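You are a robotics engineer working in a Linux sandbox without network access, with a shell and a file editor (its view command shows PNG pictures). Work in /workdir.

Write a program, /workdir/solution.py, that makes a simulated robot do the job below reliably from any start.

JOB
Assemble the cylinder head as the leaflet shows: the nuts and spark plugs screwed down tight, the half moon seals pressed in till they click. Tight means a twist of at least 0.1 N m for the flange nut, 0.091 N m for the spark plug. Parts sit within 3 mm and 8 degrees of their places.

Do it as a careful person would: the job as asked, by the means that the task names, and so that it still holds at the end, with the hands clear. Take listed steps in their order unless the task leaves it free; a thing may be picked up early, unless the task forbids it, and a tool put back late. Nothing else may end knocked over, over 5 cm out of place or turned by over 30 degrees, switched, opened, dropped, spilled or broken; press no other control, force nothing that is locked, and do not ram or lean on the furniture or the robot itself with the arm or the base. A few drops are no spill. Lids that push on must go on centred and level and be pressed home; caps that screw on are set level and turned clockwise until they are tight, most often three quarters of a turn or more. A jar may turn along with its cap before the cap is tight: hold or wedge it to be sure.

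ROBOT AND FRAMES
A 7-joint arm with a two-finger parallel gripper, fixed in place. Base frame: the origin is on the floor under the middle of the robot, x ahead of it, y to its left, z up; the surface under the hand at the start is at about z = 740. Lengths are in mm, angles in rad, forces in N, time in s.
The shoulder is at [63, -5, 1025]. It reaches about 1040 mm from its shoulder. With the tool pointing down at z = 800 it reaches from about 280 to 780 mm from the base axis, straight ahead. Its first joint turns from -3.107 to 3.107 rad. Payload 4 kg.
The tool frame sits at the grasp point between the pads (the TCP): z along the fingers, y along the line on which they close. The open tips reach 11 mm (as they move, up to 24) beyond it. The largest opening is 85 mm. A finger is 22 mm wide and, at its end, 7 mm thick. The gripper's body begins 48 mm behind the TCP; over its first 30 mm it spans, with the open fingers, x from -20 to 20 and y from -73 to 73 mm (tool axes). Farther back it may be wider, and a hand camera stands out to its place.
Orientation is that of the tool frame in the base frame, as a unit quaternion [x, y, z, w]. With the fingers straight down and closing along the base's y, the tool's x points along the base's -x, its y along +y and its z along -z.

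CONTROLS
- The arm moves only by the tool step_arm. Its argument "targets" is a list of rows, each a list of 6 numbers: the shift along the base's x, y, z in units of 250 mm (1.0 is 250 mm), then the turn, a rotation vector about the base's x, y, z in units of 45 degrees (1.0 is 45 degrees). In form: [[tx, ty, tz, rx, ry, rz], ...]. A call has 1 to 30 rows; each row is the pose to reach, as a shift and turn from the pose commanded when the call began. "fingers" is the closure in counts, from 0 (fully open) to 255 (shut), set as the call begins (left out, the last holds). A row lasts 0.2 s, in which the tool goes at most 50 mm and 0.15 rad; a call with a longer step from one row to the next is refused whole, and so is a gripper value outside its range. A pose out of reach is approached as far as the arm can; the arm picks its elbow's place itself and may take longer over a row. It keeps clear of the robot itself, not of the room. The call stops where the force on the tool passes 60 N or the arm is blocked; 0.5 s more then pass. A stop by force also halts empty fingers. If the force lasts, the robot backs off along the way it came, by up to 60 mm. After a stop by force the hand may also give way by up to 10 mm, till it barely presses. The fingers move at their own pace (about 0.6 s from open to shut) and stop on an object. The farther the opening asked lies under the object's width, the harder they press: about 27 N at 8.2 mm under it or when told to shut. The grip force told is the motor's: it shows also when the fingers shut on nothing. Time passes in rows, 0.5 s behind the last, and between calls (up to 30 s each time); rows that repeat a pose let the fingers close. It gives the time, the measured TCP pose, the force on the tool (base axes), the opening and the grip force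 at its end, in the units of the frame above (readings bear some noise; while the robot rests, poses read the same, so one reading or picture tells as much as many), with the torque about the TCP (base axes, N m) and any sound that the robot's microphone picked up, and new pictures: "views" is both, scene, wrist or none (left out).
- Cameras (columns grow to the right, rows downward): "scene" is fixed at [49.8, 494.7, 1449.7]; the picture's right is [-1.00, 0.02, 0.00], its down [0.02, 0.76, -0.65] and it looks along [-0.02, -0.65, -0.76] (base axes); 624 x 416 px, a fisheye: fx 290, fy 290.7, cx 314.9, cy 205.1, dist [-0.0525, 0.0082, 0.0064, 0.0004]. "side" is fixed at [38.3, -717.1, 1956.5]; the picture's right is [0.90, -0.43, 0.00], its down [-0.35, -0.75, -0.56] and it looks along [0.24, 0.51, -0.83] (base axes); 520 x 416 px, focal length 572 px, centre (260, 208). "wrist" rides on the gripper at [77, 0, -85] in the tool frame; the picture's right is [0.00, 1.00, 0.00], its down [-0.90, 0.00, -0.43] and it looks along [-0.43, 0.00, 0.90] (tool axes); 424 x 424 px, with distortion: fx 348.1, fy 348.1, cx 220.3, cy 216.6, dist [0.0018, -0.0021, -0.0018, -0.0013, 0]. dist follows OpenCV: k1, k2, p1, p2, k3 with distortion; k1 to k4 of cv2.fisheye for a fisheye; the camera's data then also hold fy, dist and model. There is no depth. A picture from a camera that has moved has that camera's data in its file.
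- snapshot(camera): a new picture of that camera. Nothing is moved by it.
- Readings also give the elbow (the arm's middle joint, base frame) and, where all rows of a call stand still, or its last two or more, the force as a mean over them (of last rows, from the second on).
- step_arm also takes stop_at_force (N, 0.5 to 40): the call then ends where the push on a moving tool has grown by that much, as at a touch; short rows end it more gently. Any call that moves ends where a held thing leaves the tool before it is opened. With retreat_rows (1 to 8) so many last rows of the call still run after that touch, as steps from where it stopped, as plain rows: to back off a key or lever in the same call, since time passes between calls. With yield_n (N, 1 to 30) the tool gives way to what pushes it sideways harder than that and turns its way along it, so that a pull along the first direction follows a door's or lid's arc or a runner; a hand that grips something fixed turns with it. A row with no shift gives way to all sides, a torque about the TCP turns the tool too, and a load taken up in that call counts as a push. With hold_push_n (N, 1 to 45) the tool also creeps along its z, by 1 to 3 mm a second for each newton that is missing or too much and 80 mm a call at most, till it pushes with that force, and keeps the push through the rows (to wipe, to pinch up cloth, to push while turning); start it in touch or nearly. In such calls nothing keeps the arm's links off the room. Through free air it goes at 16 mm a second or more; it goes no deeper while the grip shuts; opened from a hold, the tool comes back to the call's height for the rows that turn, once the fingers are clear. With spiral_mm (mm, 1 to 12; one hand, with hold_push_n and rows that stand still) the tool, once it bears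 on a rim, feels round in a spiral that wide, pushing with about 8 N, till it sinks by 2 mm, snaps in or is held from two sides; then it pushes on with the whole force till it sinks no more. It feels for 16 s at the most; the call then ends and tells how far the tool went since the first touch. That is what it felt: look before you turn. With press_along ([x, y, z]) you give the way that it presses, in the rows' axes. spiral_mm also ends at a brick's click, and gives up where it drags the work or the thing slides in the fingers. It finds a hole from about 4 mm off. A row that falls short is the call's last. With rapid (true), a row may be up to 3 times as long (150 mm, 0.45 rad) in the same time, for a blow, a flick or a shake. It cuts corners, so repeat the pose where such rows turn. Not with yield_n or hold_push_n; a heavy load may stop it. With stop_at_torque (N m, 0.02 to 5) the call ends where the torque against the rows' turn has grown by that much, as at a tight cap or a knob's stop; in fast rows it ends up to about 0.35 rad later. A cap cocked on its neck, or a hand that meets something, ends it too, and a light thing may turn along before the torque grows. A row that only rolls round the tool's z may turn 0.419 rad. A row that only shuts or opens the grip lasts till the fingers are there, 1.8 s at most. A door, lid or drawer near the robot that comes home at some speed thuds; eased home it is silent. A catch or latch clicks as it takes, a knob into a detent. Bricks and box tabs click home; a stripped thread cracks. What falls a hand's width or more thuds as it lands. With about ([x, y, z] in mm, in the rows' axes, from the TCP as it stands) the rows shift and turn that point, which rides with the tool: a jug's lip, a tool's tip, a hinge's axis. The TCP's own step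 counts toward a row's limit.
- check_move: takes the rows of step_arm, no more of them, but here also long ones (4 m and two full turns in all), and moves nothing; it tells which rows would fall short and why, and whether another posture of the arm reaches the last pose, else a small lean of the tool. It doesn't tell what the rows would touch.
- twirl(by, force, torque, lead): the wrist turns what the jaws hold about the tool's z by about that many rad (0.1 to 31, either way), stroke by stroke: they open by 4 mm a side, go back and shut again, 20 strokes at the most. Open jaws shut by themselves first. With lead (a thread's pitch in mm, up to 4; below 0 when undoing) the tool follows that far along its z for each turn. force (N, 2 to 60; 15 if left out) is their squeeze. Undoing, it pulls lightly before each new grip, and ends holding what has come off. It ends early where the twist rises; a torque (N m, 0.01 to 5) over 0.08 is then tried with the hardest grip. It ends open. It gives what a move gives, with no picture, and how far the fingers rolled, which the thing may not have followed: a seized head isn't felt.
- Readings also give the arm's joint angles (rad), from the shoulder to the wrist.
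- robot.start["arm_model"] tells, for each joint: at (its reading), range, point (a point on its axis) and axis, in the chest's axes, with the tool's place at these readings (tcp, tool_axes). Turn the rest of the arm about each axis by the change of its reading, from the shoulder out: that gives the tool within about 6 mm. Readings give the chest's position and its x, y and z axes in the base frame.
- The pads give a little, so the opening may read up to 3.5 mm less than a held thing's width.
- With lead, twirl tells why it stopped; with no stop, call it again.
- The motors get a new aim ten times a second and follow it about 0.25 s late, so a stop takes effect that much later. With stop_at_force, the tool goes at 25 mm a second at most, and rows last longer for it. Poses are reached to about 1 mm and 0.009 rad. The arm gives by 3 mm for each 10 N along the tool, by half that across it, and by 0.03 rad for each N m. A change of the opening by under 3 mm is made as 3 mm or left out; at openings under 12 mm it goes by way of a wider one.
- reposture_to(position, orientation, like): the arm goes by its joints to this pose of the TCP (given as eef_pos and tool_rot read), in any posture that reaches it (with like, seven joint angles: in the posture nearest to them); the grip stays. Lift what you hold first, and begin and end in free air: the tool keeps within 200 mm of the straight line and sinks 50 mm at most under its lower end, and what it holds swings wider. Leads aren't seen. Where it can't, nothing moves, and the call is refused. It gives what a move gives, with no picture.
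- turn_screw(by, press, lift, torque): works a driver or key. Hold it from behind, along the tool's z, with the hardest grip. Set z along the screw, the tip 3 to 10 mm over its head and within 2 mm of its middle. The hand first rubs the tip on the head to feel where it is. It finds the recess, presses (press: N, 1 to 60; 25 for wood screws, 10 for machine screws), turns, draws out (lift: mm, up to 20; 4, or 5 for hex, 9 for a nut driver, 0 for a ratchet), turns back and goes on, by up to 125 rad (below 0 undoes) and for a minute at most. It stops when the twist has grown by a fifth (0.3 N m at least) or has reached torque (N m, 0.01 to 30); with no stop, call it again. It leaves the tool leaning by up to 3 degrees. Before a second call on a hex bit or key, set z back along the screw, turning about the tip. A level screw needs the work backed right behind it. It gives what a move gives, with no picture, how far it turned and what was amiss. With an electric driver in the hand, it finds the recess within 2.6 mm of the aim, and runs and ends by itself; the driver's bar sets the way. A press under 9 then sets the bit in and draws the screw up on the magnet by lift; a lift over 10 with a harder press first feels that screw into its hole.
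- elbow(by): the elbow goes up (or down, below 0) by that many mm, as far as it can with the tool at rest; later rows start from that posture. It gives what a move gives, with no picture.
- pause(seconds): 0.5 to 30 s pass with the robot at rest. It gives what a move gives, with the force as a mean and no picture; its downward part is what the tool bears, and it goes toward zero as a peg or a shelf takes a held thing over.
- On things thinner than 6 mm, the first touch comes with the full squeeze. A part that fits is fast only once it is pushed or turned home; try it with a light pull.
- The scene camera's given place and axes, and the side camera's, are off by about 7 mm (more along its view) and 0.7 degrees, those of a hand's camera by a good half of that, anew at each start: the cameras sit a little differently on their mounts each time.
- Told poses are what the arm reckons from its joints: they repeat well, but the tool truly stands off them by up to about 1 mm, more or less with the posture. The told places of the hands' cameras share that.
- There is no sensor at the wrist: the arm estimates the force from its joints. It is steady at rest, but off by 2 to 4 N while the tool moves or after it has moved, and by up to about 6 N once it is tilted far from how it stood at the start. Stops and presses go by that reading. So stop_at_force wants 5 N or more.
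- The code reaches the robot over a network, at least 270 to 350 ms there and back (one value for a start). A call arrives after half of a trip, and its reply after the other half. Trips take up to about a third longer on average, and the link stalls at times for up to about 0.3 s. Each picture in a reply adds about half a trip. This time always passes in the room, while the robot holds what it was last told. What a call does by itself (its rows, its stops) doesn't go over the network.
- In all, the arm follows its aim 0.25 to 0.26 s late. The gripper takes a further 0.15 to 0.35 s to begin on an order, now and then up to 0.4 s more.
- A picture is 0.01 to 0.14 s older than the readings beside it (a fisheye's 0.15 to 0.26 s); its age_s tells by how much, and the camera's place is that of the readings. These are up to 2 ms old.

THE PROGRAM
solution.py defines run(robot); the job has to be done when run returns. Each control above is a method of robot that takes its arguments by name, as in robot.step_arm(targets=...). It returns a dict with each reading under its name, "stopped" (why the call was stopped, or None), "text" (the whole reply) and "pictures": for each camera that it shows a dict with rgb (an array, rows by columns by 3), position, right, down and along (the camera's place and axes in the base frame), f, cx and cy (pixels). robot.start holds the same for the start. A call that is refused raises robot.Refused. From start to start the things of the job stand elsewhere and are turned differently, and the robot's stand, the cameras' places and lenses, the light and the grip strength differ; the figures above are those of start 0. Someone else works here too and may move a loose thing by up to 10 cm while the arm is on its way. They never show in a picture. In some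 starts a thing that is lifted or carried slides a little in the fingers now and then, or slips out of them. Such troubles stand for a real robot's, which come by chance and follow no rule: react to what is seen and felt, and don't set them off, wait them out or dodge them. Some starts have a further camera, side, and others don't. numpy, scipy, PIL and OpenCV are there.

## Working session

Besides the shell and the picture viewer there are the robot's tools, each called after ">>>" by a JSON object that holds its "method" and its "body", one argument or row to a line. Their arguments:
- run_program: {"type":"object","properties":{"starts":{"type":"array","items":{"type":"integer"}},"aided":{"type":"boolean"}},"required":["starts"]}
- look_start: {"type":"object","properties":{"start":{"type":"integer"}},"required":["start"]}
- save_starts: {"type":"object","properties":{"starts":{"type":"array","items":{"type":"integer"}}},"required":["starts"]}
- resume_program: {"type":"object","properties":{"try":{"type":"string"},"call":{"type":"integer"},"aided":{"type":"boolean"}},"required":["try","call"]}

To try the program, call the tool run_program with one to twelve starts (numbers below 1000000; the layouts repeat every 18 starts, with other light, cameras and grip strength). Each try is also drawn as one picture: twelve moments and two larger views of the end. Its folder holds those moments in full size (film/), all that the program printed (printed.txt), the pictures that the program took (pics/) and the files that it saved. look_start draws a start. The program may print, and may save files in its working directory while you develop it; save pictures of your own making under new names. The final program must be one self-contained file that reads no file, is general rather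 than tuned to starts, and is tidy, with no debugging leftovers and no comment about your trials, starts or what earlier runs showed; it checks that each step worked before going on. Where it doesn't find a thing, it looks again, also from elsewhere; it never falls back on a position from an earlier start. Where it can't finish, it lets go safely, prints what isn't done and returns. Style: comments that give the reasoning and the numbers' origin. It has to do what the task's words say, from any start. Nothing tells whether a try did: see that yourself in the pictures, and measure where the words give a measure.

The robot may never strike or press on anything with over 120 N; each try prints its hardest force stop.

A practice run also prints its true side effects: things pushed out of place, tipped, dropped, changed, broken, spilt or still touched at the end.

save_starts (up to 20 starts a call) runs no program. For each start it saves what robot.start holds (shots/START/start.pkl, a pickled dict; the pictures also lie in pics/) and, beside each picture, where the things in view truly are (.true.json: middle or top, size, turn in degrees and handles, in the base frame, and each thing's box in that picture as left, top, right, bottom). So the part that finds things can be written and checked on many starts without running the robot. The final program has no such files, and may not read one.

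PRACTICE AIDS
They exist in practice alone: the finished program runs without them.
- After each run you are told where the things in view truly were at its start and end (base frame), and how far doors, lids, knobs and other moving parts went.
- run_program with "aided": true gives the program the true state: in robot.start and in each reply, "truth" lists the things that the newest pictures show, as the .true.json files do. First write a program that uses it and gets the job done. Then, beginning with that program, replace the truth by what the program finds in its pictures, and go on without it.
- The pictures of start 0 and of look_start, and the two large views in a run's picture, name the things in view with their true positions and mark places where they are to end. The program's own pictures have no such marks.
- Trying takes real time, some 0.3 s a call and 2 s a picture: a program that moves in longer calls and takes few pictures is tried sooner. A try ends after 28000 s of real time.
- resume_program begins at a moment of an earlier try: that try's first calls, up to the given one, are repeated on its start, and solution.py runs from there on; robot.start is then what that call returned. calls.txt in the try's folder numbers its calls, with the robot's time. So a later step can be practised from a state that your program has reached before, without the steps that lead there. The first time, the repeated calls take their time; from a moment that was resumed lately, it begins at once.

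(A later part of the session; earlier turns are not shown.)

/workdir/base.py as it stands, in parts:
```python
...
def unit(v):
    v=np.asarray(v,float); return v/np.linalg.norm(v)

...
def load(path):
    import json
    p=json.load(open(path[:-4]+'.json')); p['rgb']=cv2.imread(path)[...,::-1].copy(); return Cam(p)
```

View /workdir/tmp/a.png

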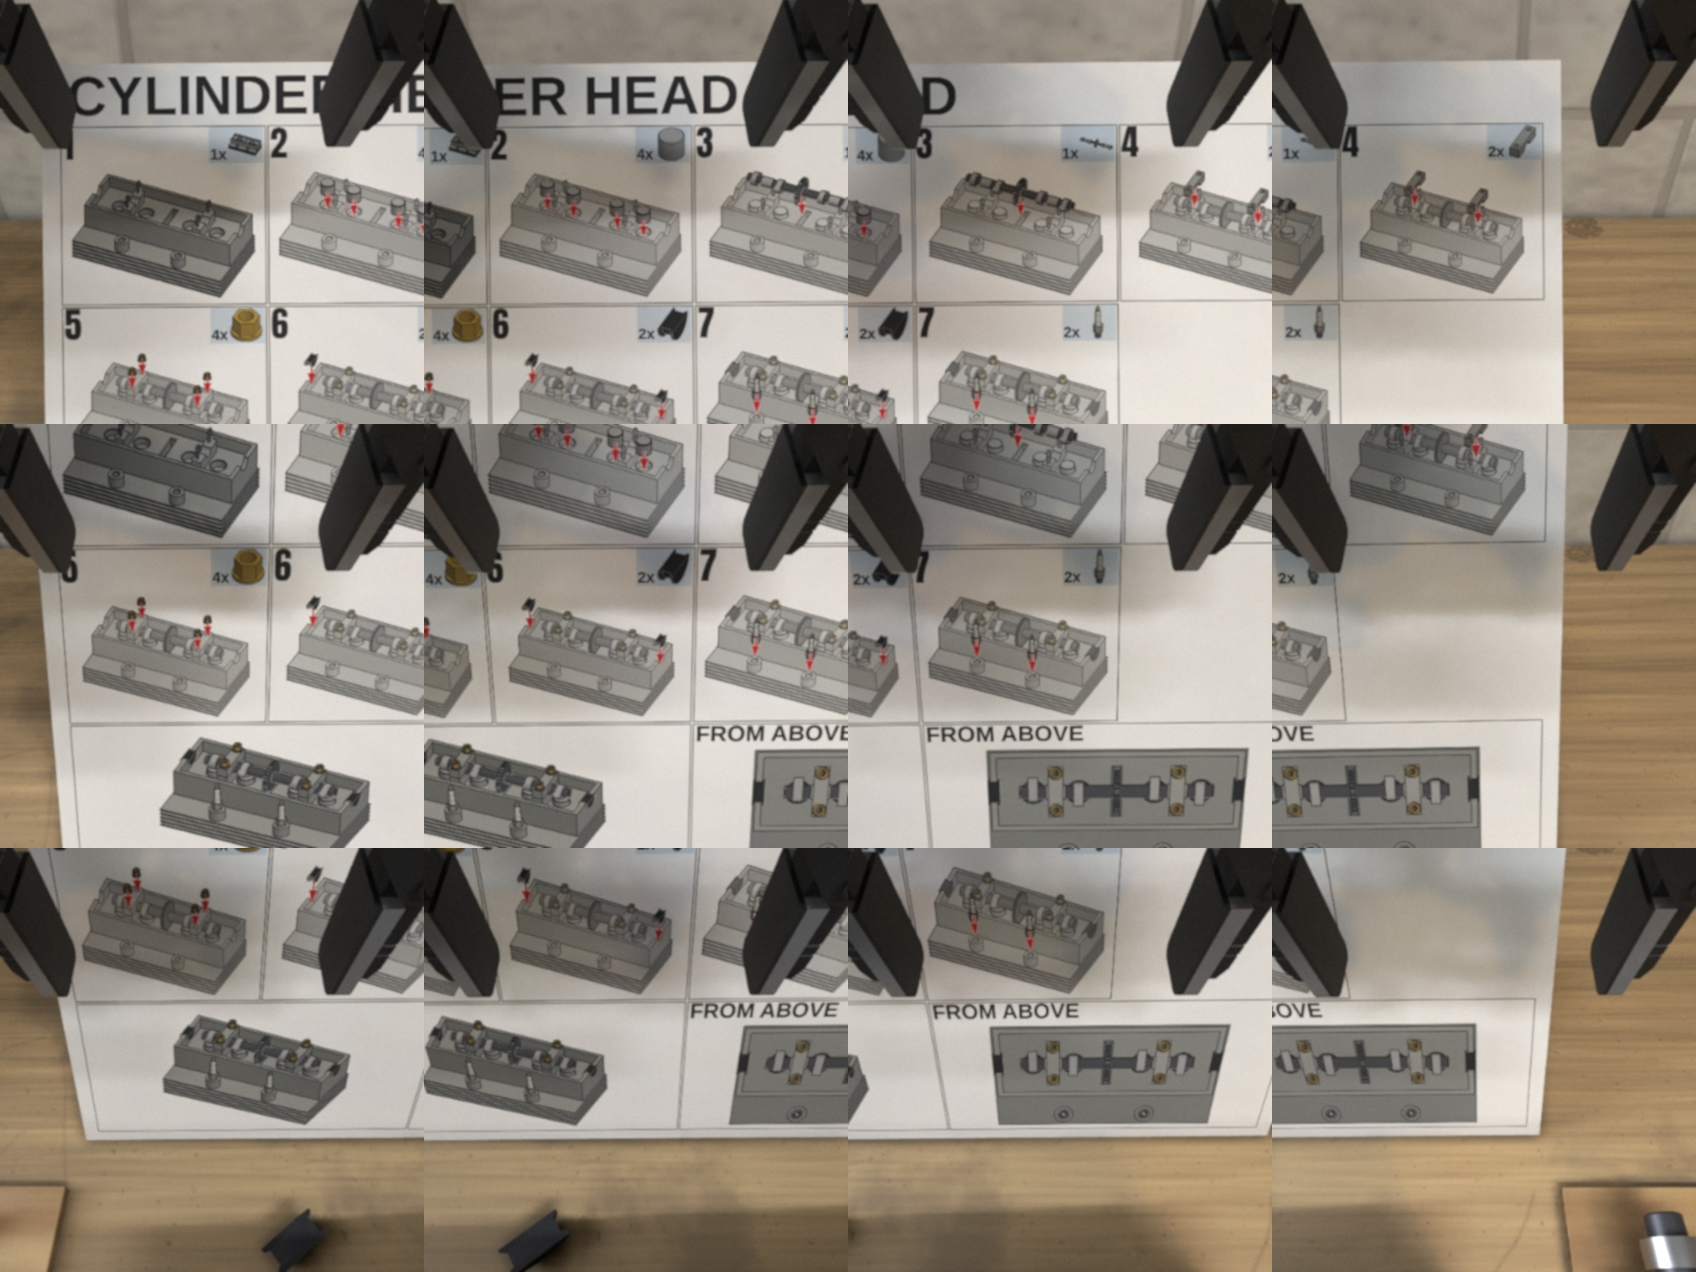

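View /workdir/tmp/b.png

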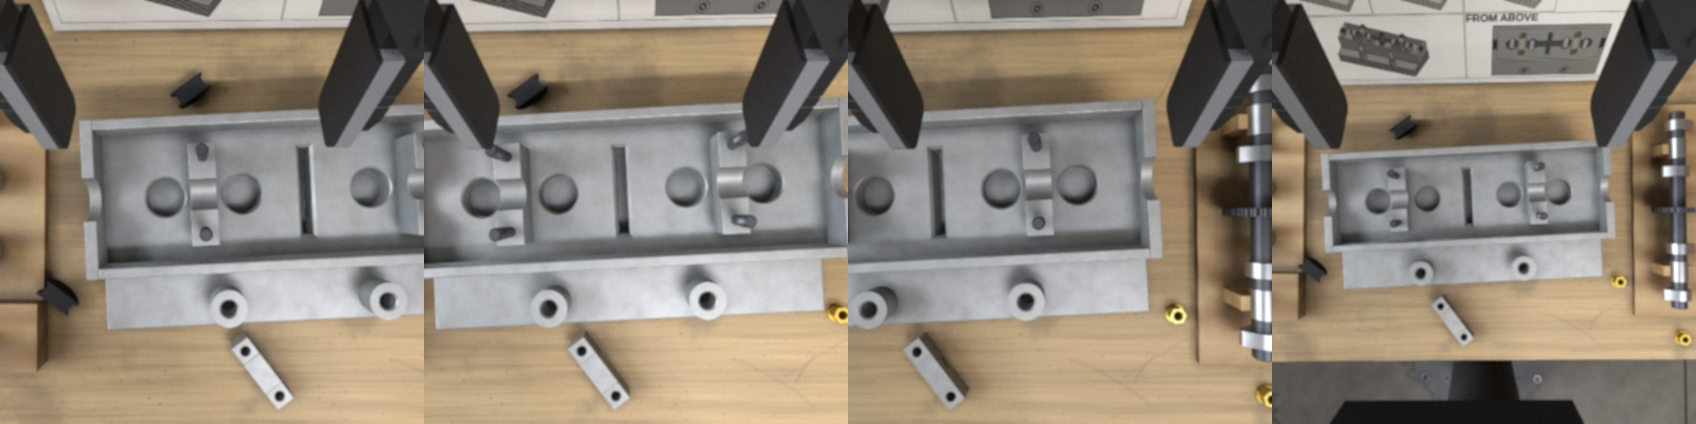

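```bash
cd /workdir; python3 - <<'E'
from base import *
import glob
fs=sorted(glob.glob('runs/003_start9/pics/*wrist.png'))[-17:]
ims=[cv2.imread(f)[::-1,::-1] for f in fs]
def z(i,x,y,w,h,k): return cv2.resize(ims[i][y:y+h,x:x+w],None,fx=k,fy=k,interpolation=cv2.INTER_LANCZOS4)
r1=np.hstack([z(2,65,125,210,175,3.5),z(3,65,125,210,175,3.5)])
r2=np.hstack([z(4,65,125,210,175,3.5),z(7,65,125,210,175,3.5)])
r3=np.hstack([z(11,130,165,263,120,2.8)[:,:735],z(9,140,160,263,120,2.8)[:,:735]])
cv2.imwrite('tmp/a.png',np.vstack([r1,r2,r3]))
E
```

```text
(no output)
```

View /workdir/tmp/a.png

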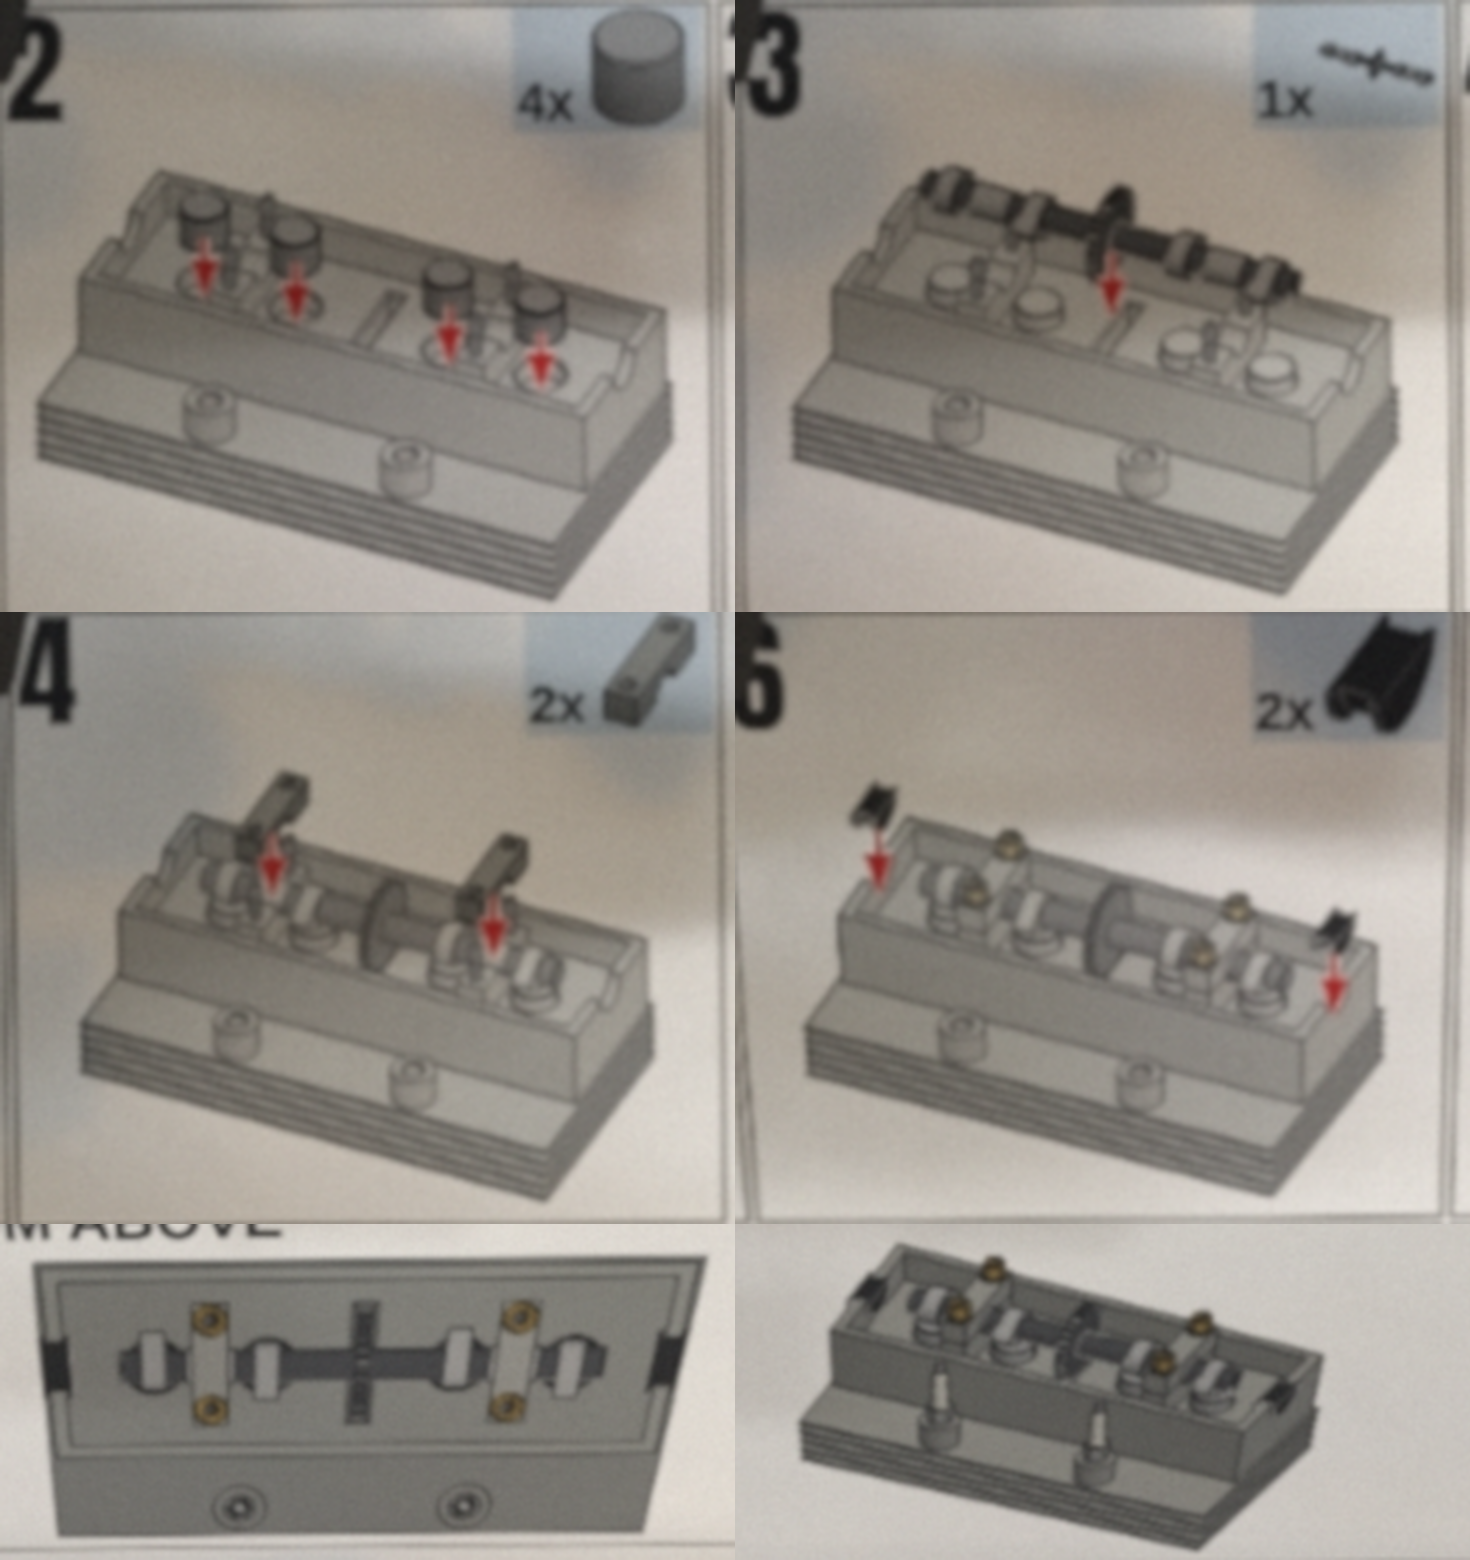

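```bash
cd /workdir; cat > arm0.py <<'E'
R_DOWN=np.diag([-1.,1,-1])
def rv(v): return Rot.from_rotvec(v).as_matrix()
def rz(a): return rv([0,0,a])
def wrap(a): return (a+np.pi)%(2*np.pi)-np.pi
def tool(yaw,pitch=0.,roll=0.):
    return rz(yaw)@rv([0,-pitch,0])@rv([roll,0,0])@R_DOWN
CAM=np.array([77.,0,-85]); CAM_AX=unit([-.43,0,.9])
HUB=np.array([60.,0])
def split(p,R):
    az=np.arctan2(p[1]-HUB[1],p[0]-HUB[0]); z=rz(-az)@R[:,2]
    ax=np.cross([0,0,-1.],z); n=np.linalg.norm(ax); lean=ax/max(n,1e-9)*np.arctan2(n,-z[2])
    Y=rv(-lean)@rz(-az)@R@R_DOWN
    return np.array([az,np.hypot(*(p[:2]-HUB)),p[2],lean[0],lean[1],wrap(np.arctan2(Y[1,0],Y[0,0])-np.pi)])
def join(c):
    return np.array([HUB[0]+c[1]*np.cos(c[0]),HUB[1]+c[1]*np.sin(c[0]),c[2]]), rz(c[0])@rv([c[3],c[4],0])@rz(c[5]+np.pi)@R_DOWN
class Arm:
    def __init__(s,robot):
        s.r=robot; s.take(robot.start); s.cp=s.p.copy(); s.cR=s.R.copy(); s.log=[]
    def take(s,o):
        s.o=o; s.p=np.array(o['eef_pos'],float); s.R=Rot.from_quat(o['tool_rot']).as_matrix(); return o
    def follow(s,poses,**kw):
        i=0
        while i<len(poses):
            part=[]; 
            for p,R in poses[i:i+30]:
                w=Rot.from_matrix(R@s.cR.T).as_rotvec()
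                if np.linalg.norm(w)>2.9: break
                part.append([float(x) for x in np.r_[(p-s.cp)/250,w/(np.pi/4)]])
            i+=len(part); k=dict(kw)
            if i<len(poses): k.pop('views',None)
            o=s.take(s.r.step_arm(targets=part,**k))
            s.log.append({a:b for a,b in o.items() if a!='pictures'})
            if o['stopped']:
                s.cp=s.p.copy(); s.cR=s.R.copy(); print('STOP',o['stopped']); return o
            s.cp,s.cR=poses[i-1]
        return o
    def move(s,p,R=None,step=45.,turn=.14,hold=0,**kw):
        R=s.cR if R is None else R; p=np.asarray(p,float)
        d=p-s.cp; w=Rot.from_matrix(R@s.cR.T).as_rotvec()
        n=max(1,int(np.ceil(max(np.linalg.norm(d)/step,np.linalg.norm(w)/turn))))
        P=[(s.cp+d*(i+1)/n,rv(w*(i+1)/n)@s.cR) for i in range(n)]
        return s.follow(P+[P[-1]]*hold,**kw)
    def swing(s,p,R,hold=0,over=None,**kw):
        p=np.asarray(p,float); a=split(s.cp,s.cR); b=split(p,R)
        a[5]+=2*np.pi*np.round((s.o['joint angles'][6]-a[5])/(2*np.pi))
        way=[a,b]
        if over is not None:
            a2=a.copy();b2=b.copy(); a2[2]=max(a[2],over); b2[2]=max(b[2],over); way=[a,a2,b2,b]
        P=[]
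        for a,b in zip(way,way[1:]):
            if np.allclose(a,b) and P: continue
            n=1
            while True:
                Q=[join(a+(b-a)*i/n) for i in range(n+1)]
                if all(np.linalg.norm(u[0]-v[0])<48 and Rot.from_matrix(u[1]@v[1].T).magnitude()<.145 for u,v in zip(Q,Q[1:])): break
                n+=1
            P+=Q[1:]
        return s.follow(P+[P[-1]]*hold,**kw)
    def look(s,target,dist,yaw,pitch,roll=0.,over=None,tag='',views='wrist'):
        R=tool(yaw,pitch,roll); c=np.asarray(target,float)-dist*(R@CAM_AX)
        o=s.swing(c-R@CAM,R,views=views,hold=1,over=over)
        print('look',tag,np.round(s.cp,1),'err',np.round(s.p-s.cp,1),o['joint angles'],o['clock'])
        s.keep(tag)
        return o
    def keep(s,tag):
        import pickle
        s.n=getattr(s,'n',0)+1
        pickle.dump(dict(s.o,tag=tag,cp=s.cp,cR=s.cR),open(f'v{s.n:03d}.pkl','wb'))
E
cat base.py arm0.py > solution.py; cat >> solution.py <<'E'
def run(robot):
    a=Arm(robot); D=np.radians
    # gripper in front of the scene camera
    for yaw,f in ((90,0),(180,0),(180,170),(270,170)):
        a.swing([430,250,1050],tool(D(yaw)),views='both',hold=3,fingers=f); a.keep('grip')
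    a.move(a.cp,fingers=0,hold=2)
    H=np.array([443,21,0.])
    for yaw in (270,225,180,135,90):
        a.look(H+[0,0,830],330,D(yaw),D(0),tag='head')
    for y in (110,20,-70):
        a.look([455,y,830],230,D(180),D(-25),tag='headtop')
    for y in (-70,110):
        a.look([455,y,830],220,D(180),D(15),tag='headobl')
    a.look([455,-110,830],210,D(90),D(20),tag='headend',over=950)
    a.look([455,150,830],210,D(90),D(20),tag='headend',over=950)
    a.look([455,150,830],210,D(270),D(20),tag='headend',over=950)
    a.look([455,-110,830],210,D(270),D(20),tag='headend',over=950)
    for y in (-60,100):
        a.look([400,y,810],230,D(-35),D(25),tag='headside',over=950)
    for x in (390,510):
        a.look([x,-235,781],200,D(180),D(-25),tag='cam',over=950)
    for x in (510,390):
        a.look([x,-235,781],200,D(90),D(15),tag='cam',over=950)
    for name,p,yaws in (('nut',[502,-450,745],(200,110)),('cap',[570,-457,749],(128+90,128-90)),('cap',[307,45,749],(-53,)),('plug',[342,294,782],(90,180)),('tap',[486,348,761],(270,))):
        a.look(p,175,D(yaws[0]),D(-25 if name!='cap' or p[0]>400 else -5),tag=name,over=950)
        for yaw in yaws:
            a.look(p,175,D(yaw),D(20),tag=name,over=900)
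    a.look([376,229,749],200,D(134),D(-25),tag='seal',over=950)
    a.look([376,229,749],200,D(134+180),D(5),tag='seal',over=950)
    a.swing([450,0,1050],tool(D(180)),over=1000)
E
```

```text
(no output)
```

>>> {"method": "run_program", "body": {
  "starts": [9],
  "aided": true
}}

```text
start 9: the program ran to its end; ended at 155 s after 46 calls; force stops 0; side effects: none; picture: runs/004_start9/film.png
truly, at the start (base frame, mm): cylinder head middle [443.0, 21.0, 803.0], turned -88.0 degrees; bucket tappet middle [407.0, 336.0, 761.0], turned 93.0 degrees; bucket tappet middle [417.0, 293.0, 761.0], turned -91.0 degrees; bucket tappet middle [486.0, 348.0, 761.0], turned -102.0 degrees; bucket tappet middle [482.0, 292.0, 761.0], turned -91.0 degrees; camshaft middle [450.0, -235.0, 781.0], turned 0.0 degrees; cam bearing cap middle [307.0, 45.0, 749.0], turned -53.0 degrees; cam bearing cap middle [570.0, -457.0, 749.0], turned -142.0 degrees; flange nut middle [426.0, -311.0, 754.0], turned 111.0 degrees; flange nut middle [356.0, -176.0, 745.0], turned -174.0 degrees; flange nut middle [502.0, -450.0, 745.0], turned -123.0 degrees; flange nut middle [280.0, -259.0, 745.0], turned -137.0 degrees; spark plug middle [343.0, 364.0, 782.0], turned -91.0 degrees; spark plug middle [342.0, 294.0, 782.0], turned -91.0 degrees; half moon seal middle [561.0, 108.0, 749.0], turned -144.0 degrees; half moon seal middle [376.0, 229.0, 749.0], turned 134.0 degrees
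truly, at the end (base frame, mm): cylinder head middle [443.0, 21.0, 803.0], turned -87.0 degrees; bucket tappet middle [407.0, 336.0, 761.0], turned 93.0 degrees; bucket tappet middle [417.0, 293.0, 761.0], turned -91.0 degrees; bucket tappet middle [486.0, 348.0, 761.0], turned -102.0 degrees; bucket tappet middle [482.0, 292.0, 761.0], turned -91.0 degrees; camshaft middle [450.0, -235.0, 781.0], turned 0.0 degrees; cam bearing cap middle [307.0, 45.0, 749.0], turned -53.0 degrees; cam bearing cap middle [570.0, -457.0, 749.0], turned -142.0 degrees; flange nut middle [426.0, -311.0, 754.0], turned 111.0 degrees; flange nut middle [356.0, -176.0, 745.0], turned -174.0 degrees; flange nut middle [502.0, -450.0, 745.0], turned -123.0 degrees; flange nut middle [280.0, -259.0, 745.0], turned -137.0 degrees; spark plug middle [343.0, 364.0, 782.0], turned -91.0 degrees; spark plug middle [342.0, 294.0, 782.0], turned -91.0 degrees; half moon seal middle [561.0, 108.0, 749.0], turned -144.0 degrees; half moon seal middle [376.0, 229.0, 749.0], turned 134.0 degrees
524, 0.545, 1.356, 0.564] 53.0
look headend [455.  -61.5 923.6] err [-0.5 -0.1  0.2] [-0.208, 0.417, -0.426, 1.874, 0.597, 1.042, 1.033] 55.8
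look headside [341.1 -18.8 911.7] err [-0.6  0.4  0.1] [-0.337, 0.014, -0.646, 2.499, 0.812, 0.497, 1.52] 59.1
look headside [341.1 141.2 911.7] err [-1.   1.1  0.4] [0.232, 0.286, -0.792, 2.25, 0.846, 0.915, 0.916] 61.9
look cam [ 358.  -235.   871.4] err [-0.6 -0.3 -0.3] [-1.145, 0.333, -0.23, 2.297, -0.84, 0.372, 1.702] 67.3
look cam [ 478.  -235.   871.4] err [-0.   0.3  0.5] [-0.845, 0.463, -0.206, 2.046, -0.548, 0.344, 1.164] 69.9
look cam [ 510.  -268.6  870.8] err [-0.5  0.3 -0.3] [-0.478, 0.792, 0.344, 1.316, -0.45, 1.286, -0.648] 74.2
look cam [ 390.  -268.6  870.8] err [-0.3  0.7  0.2] [-0.578, 0.616, 0.363, 1.674, -0.405, 1.133, -0.45] 76.8
look nut [ 471.7 -461.   810.4] err [-0.6  0.1  0.4] [-1.145, 0.925, -0.171, 1.306, -0.387, 0.88, 1.635] 81.8
look nut [ 524.1 -442.   814. ] err [-0.4  0.2 -0. ] [-0.569, 1.185, 0.206, 0.642, 0.106, 1.511, 0.997] 84.9
look nut [ 510.  -472.1  814. ] err [ 7.1 13.4 83.6] [-0.749, 1.349, -1.74, 0.021, 1.794, 2.014, 0.239] 93.2
look cap [ 544.6 -476.8  814.4] err [-27.6  18.2 104.3] [-0.75, 1.319, -1.799, 0.024, 1.848, 2.028, 0.237] 96.6
look cap [ 588.5 -442.5  818. ] err [-72.6 -15.1 111.2] [-0.764, 1.307, -1.798, 0.061, 1.836, 2.042, 0.215] 98.5
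look cap [ 551.5 -471.5  818. ] err [-34.8  12.2 119.2] [-0.771, 1.293, -1.799, 0.044, 1.815, 2.037, 0.168] 102.2
look cap [311.8  38.7 821.5] err [  43.  -370.9   -3.2] [-1.607, 1.346, -1.635, 1.915, 1.431, 1.506, 0.948] 109.2
look cap [292.9  63.7 818. ] err [  43.2 -370.9   -2.1] [-1.646, 1.323, -1.573, 2.45, 1.953, 1.464, 0.396] 111.9
look plug [342.  326.2 847.4] err [  42.9 -371.9   -2.3] [-0.045, 0.414, -0.169, 2.175, 0.513, 0.674, -3.061] 120.6
look plug [342.  270.5 851. ] err [  42.1 -370.4   -2.7] [-0.937, 0.648, -0.389, 1.916, -0.246, 0.956, -1.756] 123.8
look plug [365.5 294.  851. ] err [  56.5 -357.    17.2] [-0.492, 0.801, -0.634, 1.566, 0.407, 1.422, -1.182] 128.0
look tap [486.  315.8 826.4] err [  42.7 -371.5   -2.7] [-0.874, 1.0, -1.096, 1.676, 0.744, 0.993, 0.215] 133.0
look tap [486.  371.5 830. ] err [  36.3 -366.8    7.6] [-0.122, 0.885, -0.766, 1.663, 1.052, 1.358, -0.433] 136.2
look seal [353.8 252.  839.4] err [  44.5 -372.9    1.1] [-0.424, 0.377, -0.257, 2.293, 0.74, 0.368, -2.251] 141.9
look seal [363.8 241.6 843.3] err [  43.3 -371.6   -2.7] [-0.867, 0.51, -0.82, 2.283, 1.187, 0.567, 0.49] 149.5
```

```bash
cd /workdir; head -24 runs/004_start9/printed.txt | cut -c1-200; cat > viz.py <<'E'
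from base import *
import pickle,glob
def views(run): return [pickle.load(open(f,'rb')) for f in sorted(glob.glob(f'runs/{run}/v*.pkl'))]
def sheet(ims,n,path,k=1,labels=None):
    ims=[cv2.resize(np.ascontiguousarray(i),None,fx=k,fy=k,interpolation=cv2.INTER_CUBIC) if k!=1 else np.ascontiguousarray(i).copy() for i in ims]
    h=max(i.shape[0] for i in ims); w=max(i.shape[1] for i in ims)
    out=np.zeros((h*((len(ims)+n-1)//n),w*n,3),np.uint8)
    for j,i in enumerate(ims):
        if i.ndim==2: i=np.dstack([i]*3)
        if labels is not None: cv2.putText(i,str(labels[j]),(3,14),0,.5,(255,0,0),1,cv2.LINE_AA)
        out[j//n*h:j//n*h+i.shape[0],j%n*w:j%n*w+i.shape[1]]=i
    cv2.imwrite(path,out[...,::-1])
E
python3 - <<'E'
from viz import *
V=views('004_start9')
print(V[26]['text']); print(V[25]['text'][:100])
sheet([v['pictures']['scene']['rgb'][0:416,160:500] for v in V[:4]]+[v['pictures']['wrist']['rgb'] for v in V[:4]],4,'tmp/a.png',1)
sheet([v['pictures']['wrist']['rgb'] for v in V[4:20]],4,'tmp/b.png',1,range(4,20))
E
```

```text
look head [ 443.    86.3 1042.8] err [-0.4  0.1  0. ] [-0.344, 0.288, -0.738, 1.613, 0.199, 1.314, 1.143] 18.2
look head [ 489.1   67.1 1042.8] err [-0.3  0.5 -0.1] [-0.22, 0.361, -0.534, 1.478, 0.182, 1.354, 0.459] 20.6
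look head [ 508.3   21.  1042.8] err [-0.4 -0.3 -0.2] [-0.187, 0.37, -0.335, 1.435, 0.12, 1.361, -0.157] 22.9
look head [ 489.1  -25.1 1042.8] err [-0.2 -0.1  0.1] [-0.202, 0.307, -0.192, 1.506, 0.059, 1.33, -0.782] 25.3
look head [ 443.   -44.3 1042.8] err [-0.3  0.3  0.5] [-0.154, 0.201, -0.045, 1.642, 0.012, 1.3, -1.468] 27.7
look headtop [423.3 110.  950.4] err [-0.3  0.6  0.7] [0.124, 0.075, -0.335, 2.246, 0.482, 0.471, -0.845] 31.2
look headtop [423.3  20.  950.4] err [-0.1 -0.   0.5] [-0.138, 0.012, -0.222, 2.309, 0.099, 0.384, -0.169] 33.1
look headtop [423.3 -70.  950.4] err [-0.4  0.4  0.3] [-0.717, 0.044, -0.431, 2.281, -0.262, 0.41, 0.51] 35.0
look headobl [501.6 -70.  935. ] err [-0.1  0.2  0.5] [-0.23, 0.623, -0.162, 1.393, 0.12, 1.396, 0.042] 37.4
look headobl [501.6 110.  935. ] err [-0.5  0.7 -0.1] [0.089, 0.637, -0.206, 1.375, 0.056, 1.388, -0.284] 39.5
look headend [ 455.  -158.5  923.6] err [-0.4 -0.  -0.1] [-0.48, 0.531, 0.173, 1.63, -0.389, 1.23, -0.756] 43.3
look headend [455.  101.5 923.6] err [0.3 0.3 0.1] [-0.002, 0.375, 0.014, 1.892, -0.445, 0.93, -1.278] 46.0
look headend [455.  198.5 923.6] err [-0.4  0.5  0.2] [0.346, 0.639, -0.508, 1.524, 0.545, 1.356, 0.564] 53.0
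look headend [455.  -61.5 923.6] err [-0.5 -0.1  0.2] [-0.208, 0.417, -0.426, 1.874, 0.597, 1.042, 1.033] 55.8
look headside [341.1 -18.8 911.7] err [-0.6  0.4  0.1] [-0.337, 0.014, -0.646, 2.499, 0.812, 0.497, 1.52] 59.1
look headside [341.1 141.2 911.7] err [-1.   1.1  0.4] [0.232, 0.286, -0.792, 2.25, 0.846, 0.915, 0.916] 61.9
look cam [ 358.  -235.   871.4] err [-0.6 -0.3 -0.3] [-1.145, 0.333, -0.23, 2.297, -0.84, 0.372, 1.702] 67.3
look cam [ 478.  -235.   871.4] err [-0.   0.3  0.5] [-0.845, 0.463, -0.206, 2.046, -0.548, 0.344, 1.164] 69.9
look cam [ 510.  -268.6  870.8] err [-0.5  0.3 -0.3] [-0.478, 0.792, 0.344, 1.316, -0.45, 1.286, -0.648] 74.2
look cam [ 390.  -268.6  870.8] err [-0.3  0.7  0.2] [-0.578, 0.616, 0.363, 1.674, -0.405, 1.133, -0.45] 76.8
look nut [ 471.7 -461.   810.4] err [-0.6  0.1  0.4] [-1.145, 0.925, -0.171, 1.306, -0.387, 0.88, 1.635] 81.8
look nut [ 524.1 -442.   814. ] err [-0.4  0.2 -0. ] [-0.569, 1.185, 0.206, 0.642, 0.106, 1.511, 0.997] 84.9
look nut [ 510.  -472.1  814. ] err [ 7.1 13.4 83.6] [-0.749, 1.349, -1.74, 0.021, 1.794, 2.014, 0.239] 93.2
look cap [ 544.6 -476.8  814.4] err [-27.6  18.2 104.3] [-0.75, 1.319, -1.799, 0.024, 1.848, 2.028, 0.237] 96.6
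clock: 93.2
eef_pos: [517.1, -458.7, 897.6]
tool_rot: [0.962, -0.249, -0.109, -0.026]
ft_force: [1.5, -0.7, 0.1]
ft_torque: [-0.11, 0.31, -0.14]
grip_width: 84.9
gripper_force: 0.0
joint angles: [-0.749, 1.349, -1.74, 0.021, 1.794, 2.014, 0.239]
elbow: [351.2, -288.0, 1123.0]
out of reach, approached as far as the arm can: row 9 (row 9: joint 4, 5, 6 at its end (1 is at the shoulder); short by 4.0 mm and 0.157 rad)
joints allow a turn about the tool's z of: [3.142, -2.793]
chest position: [-0.1, -0.1, 1024.8]
chest axes: [[1.0, 0.0, 0.0], [0.0, 1.0, 0.0], [0.0, 0.0, 1.0]]
clock: 84.9
eef_pos: [523.7, -441.8, 814.0]
tool_rot: [0.97, 0.17, -0.172, 0.03]
ft_force: [3.0, 0.4
```

View /workdir/tmp/a.png

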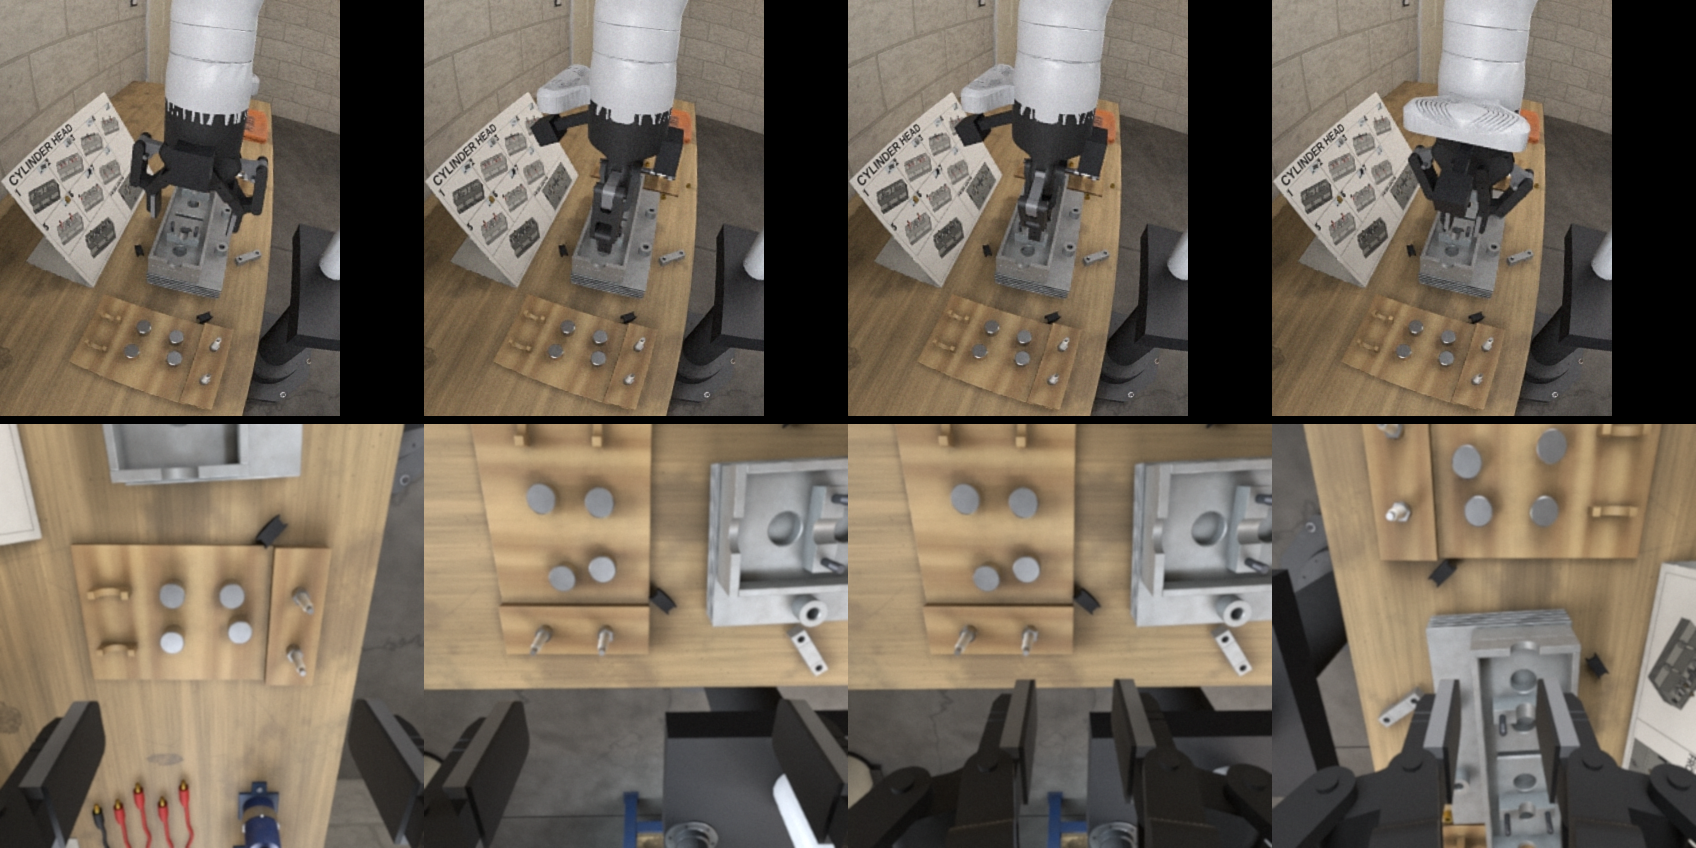

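View /workdir/tmp/b.png

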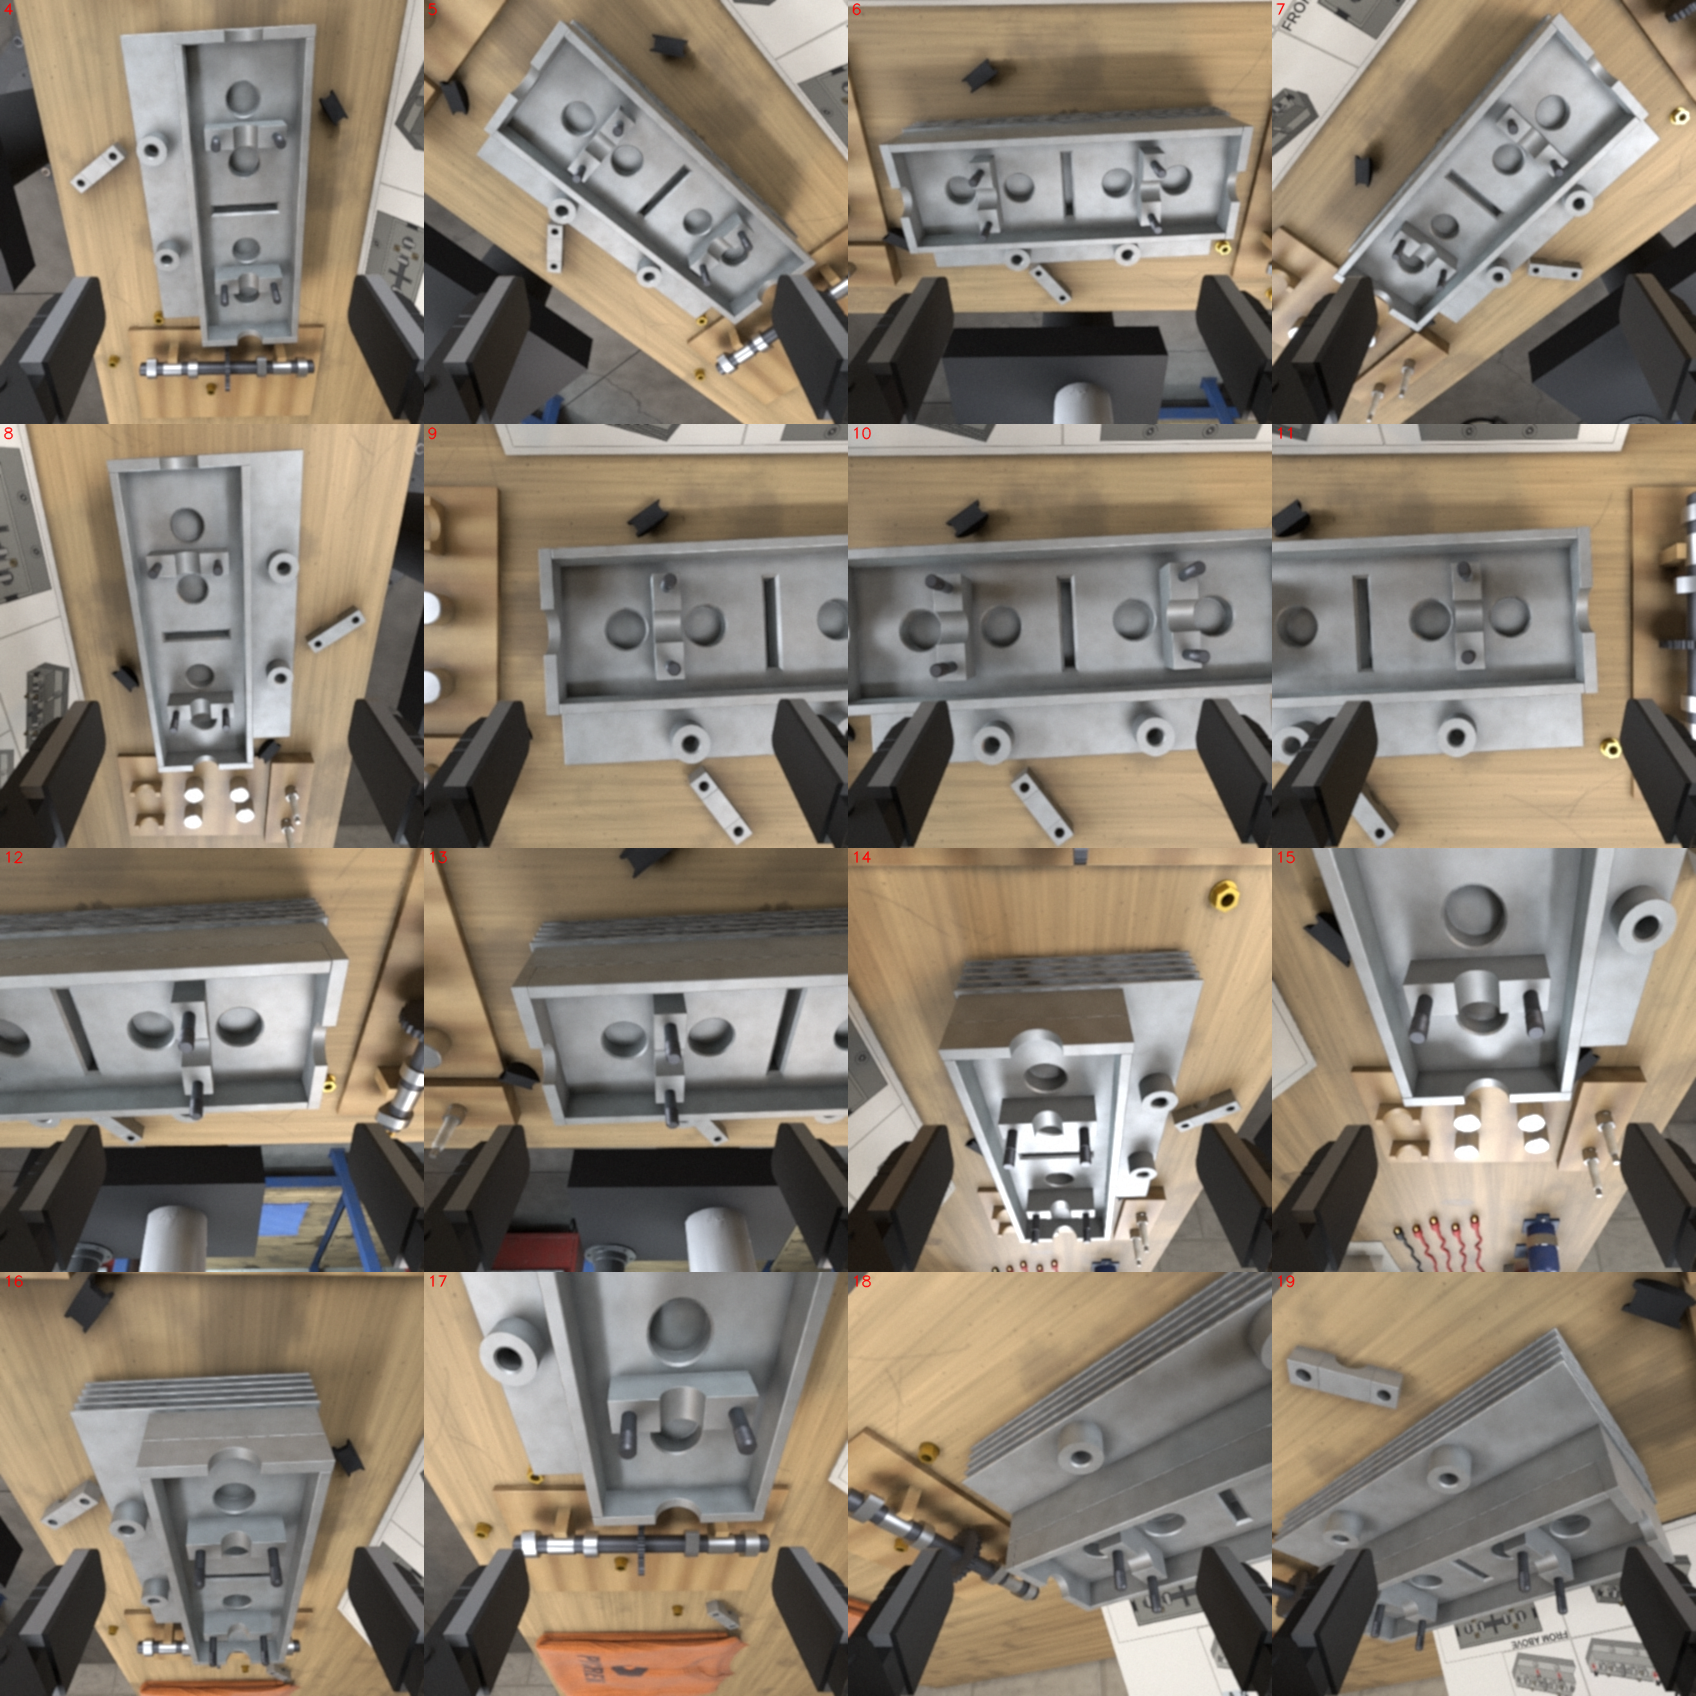

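```bash
cd /workdir; python3 - <<'E'
from viz import *
V=views('004_start9')
W=[v['pictures']['wrist']['rgb'] for v in V]
up=lambda i,k:cv2.resize(i,None,fx=k,fy=k,interpolation=cv2.INTER_CUBIC)
sheet([up(W[20],1.5),up(W[21],1.5),up(W[24][177:257,180:260],7.9),up(W[22],1.5),up(W[23],1.5),up(W[25][177:257,180:260],7.9)],3,'tmp/a.png')
E
```

```text
(no output)
```

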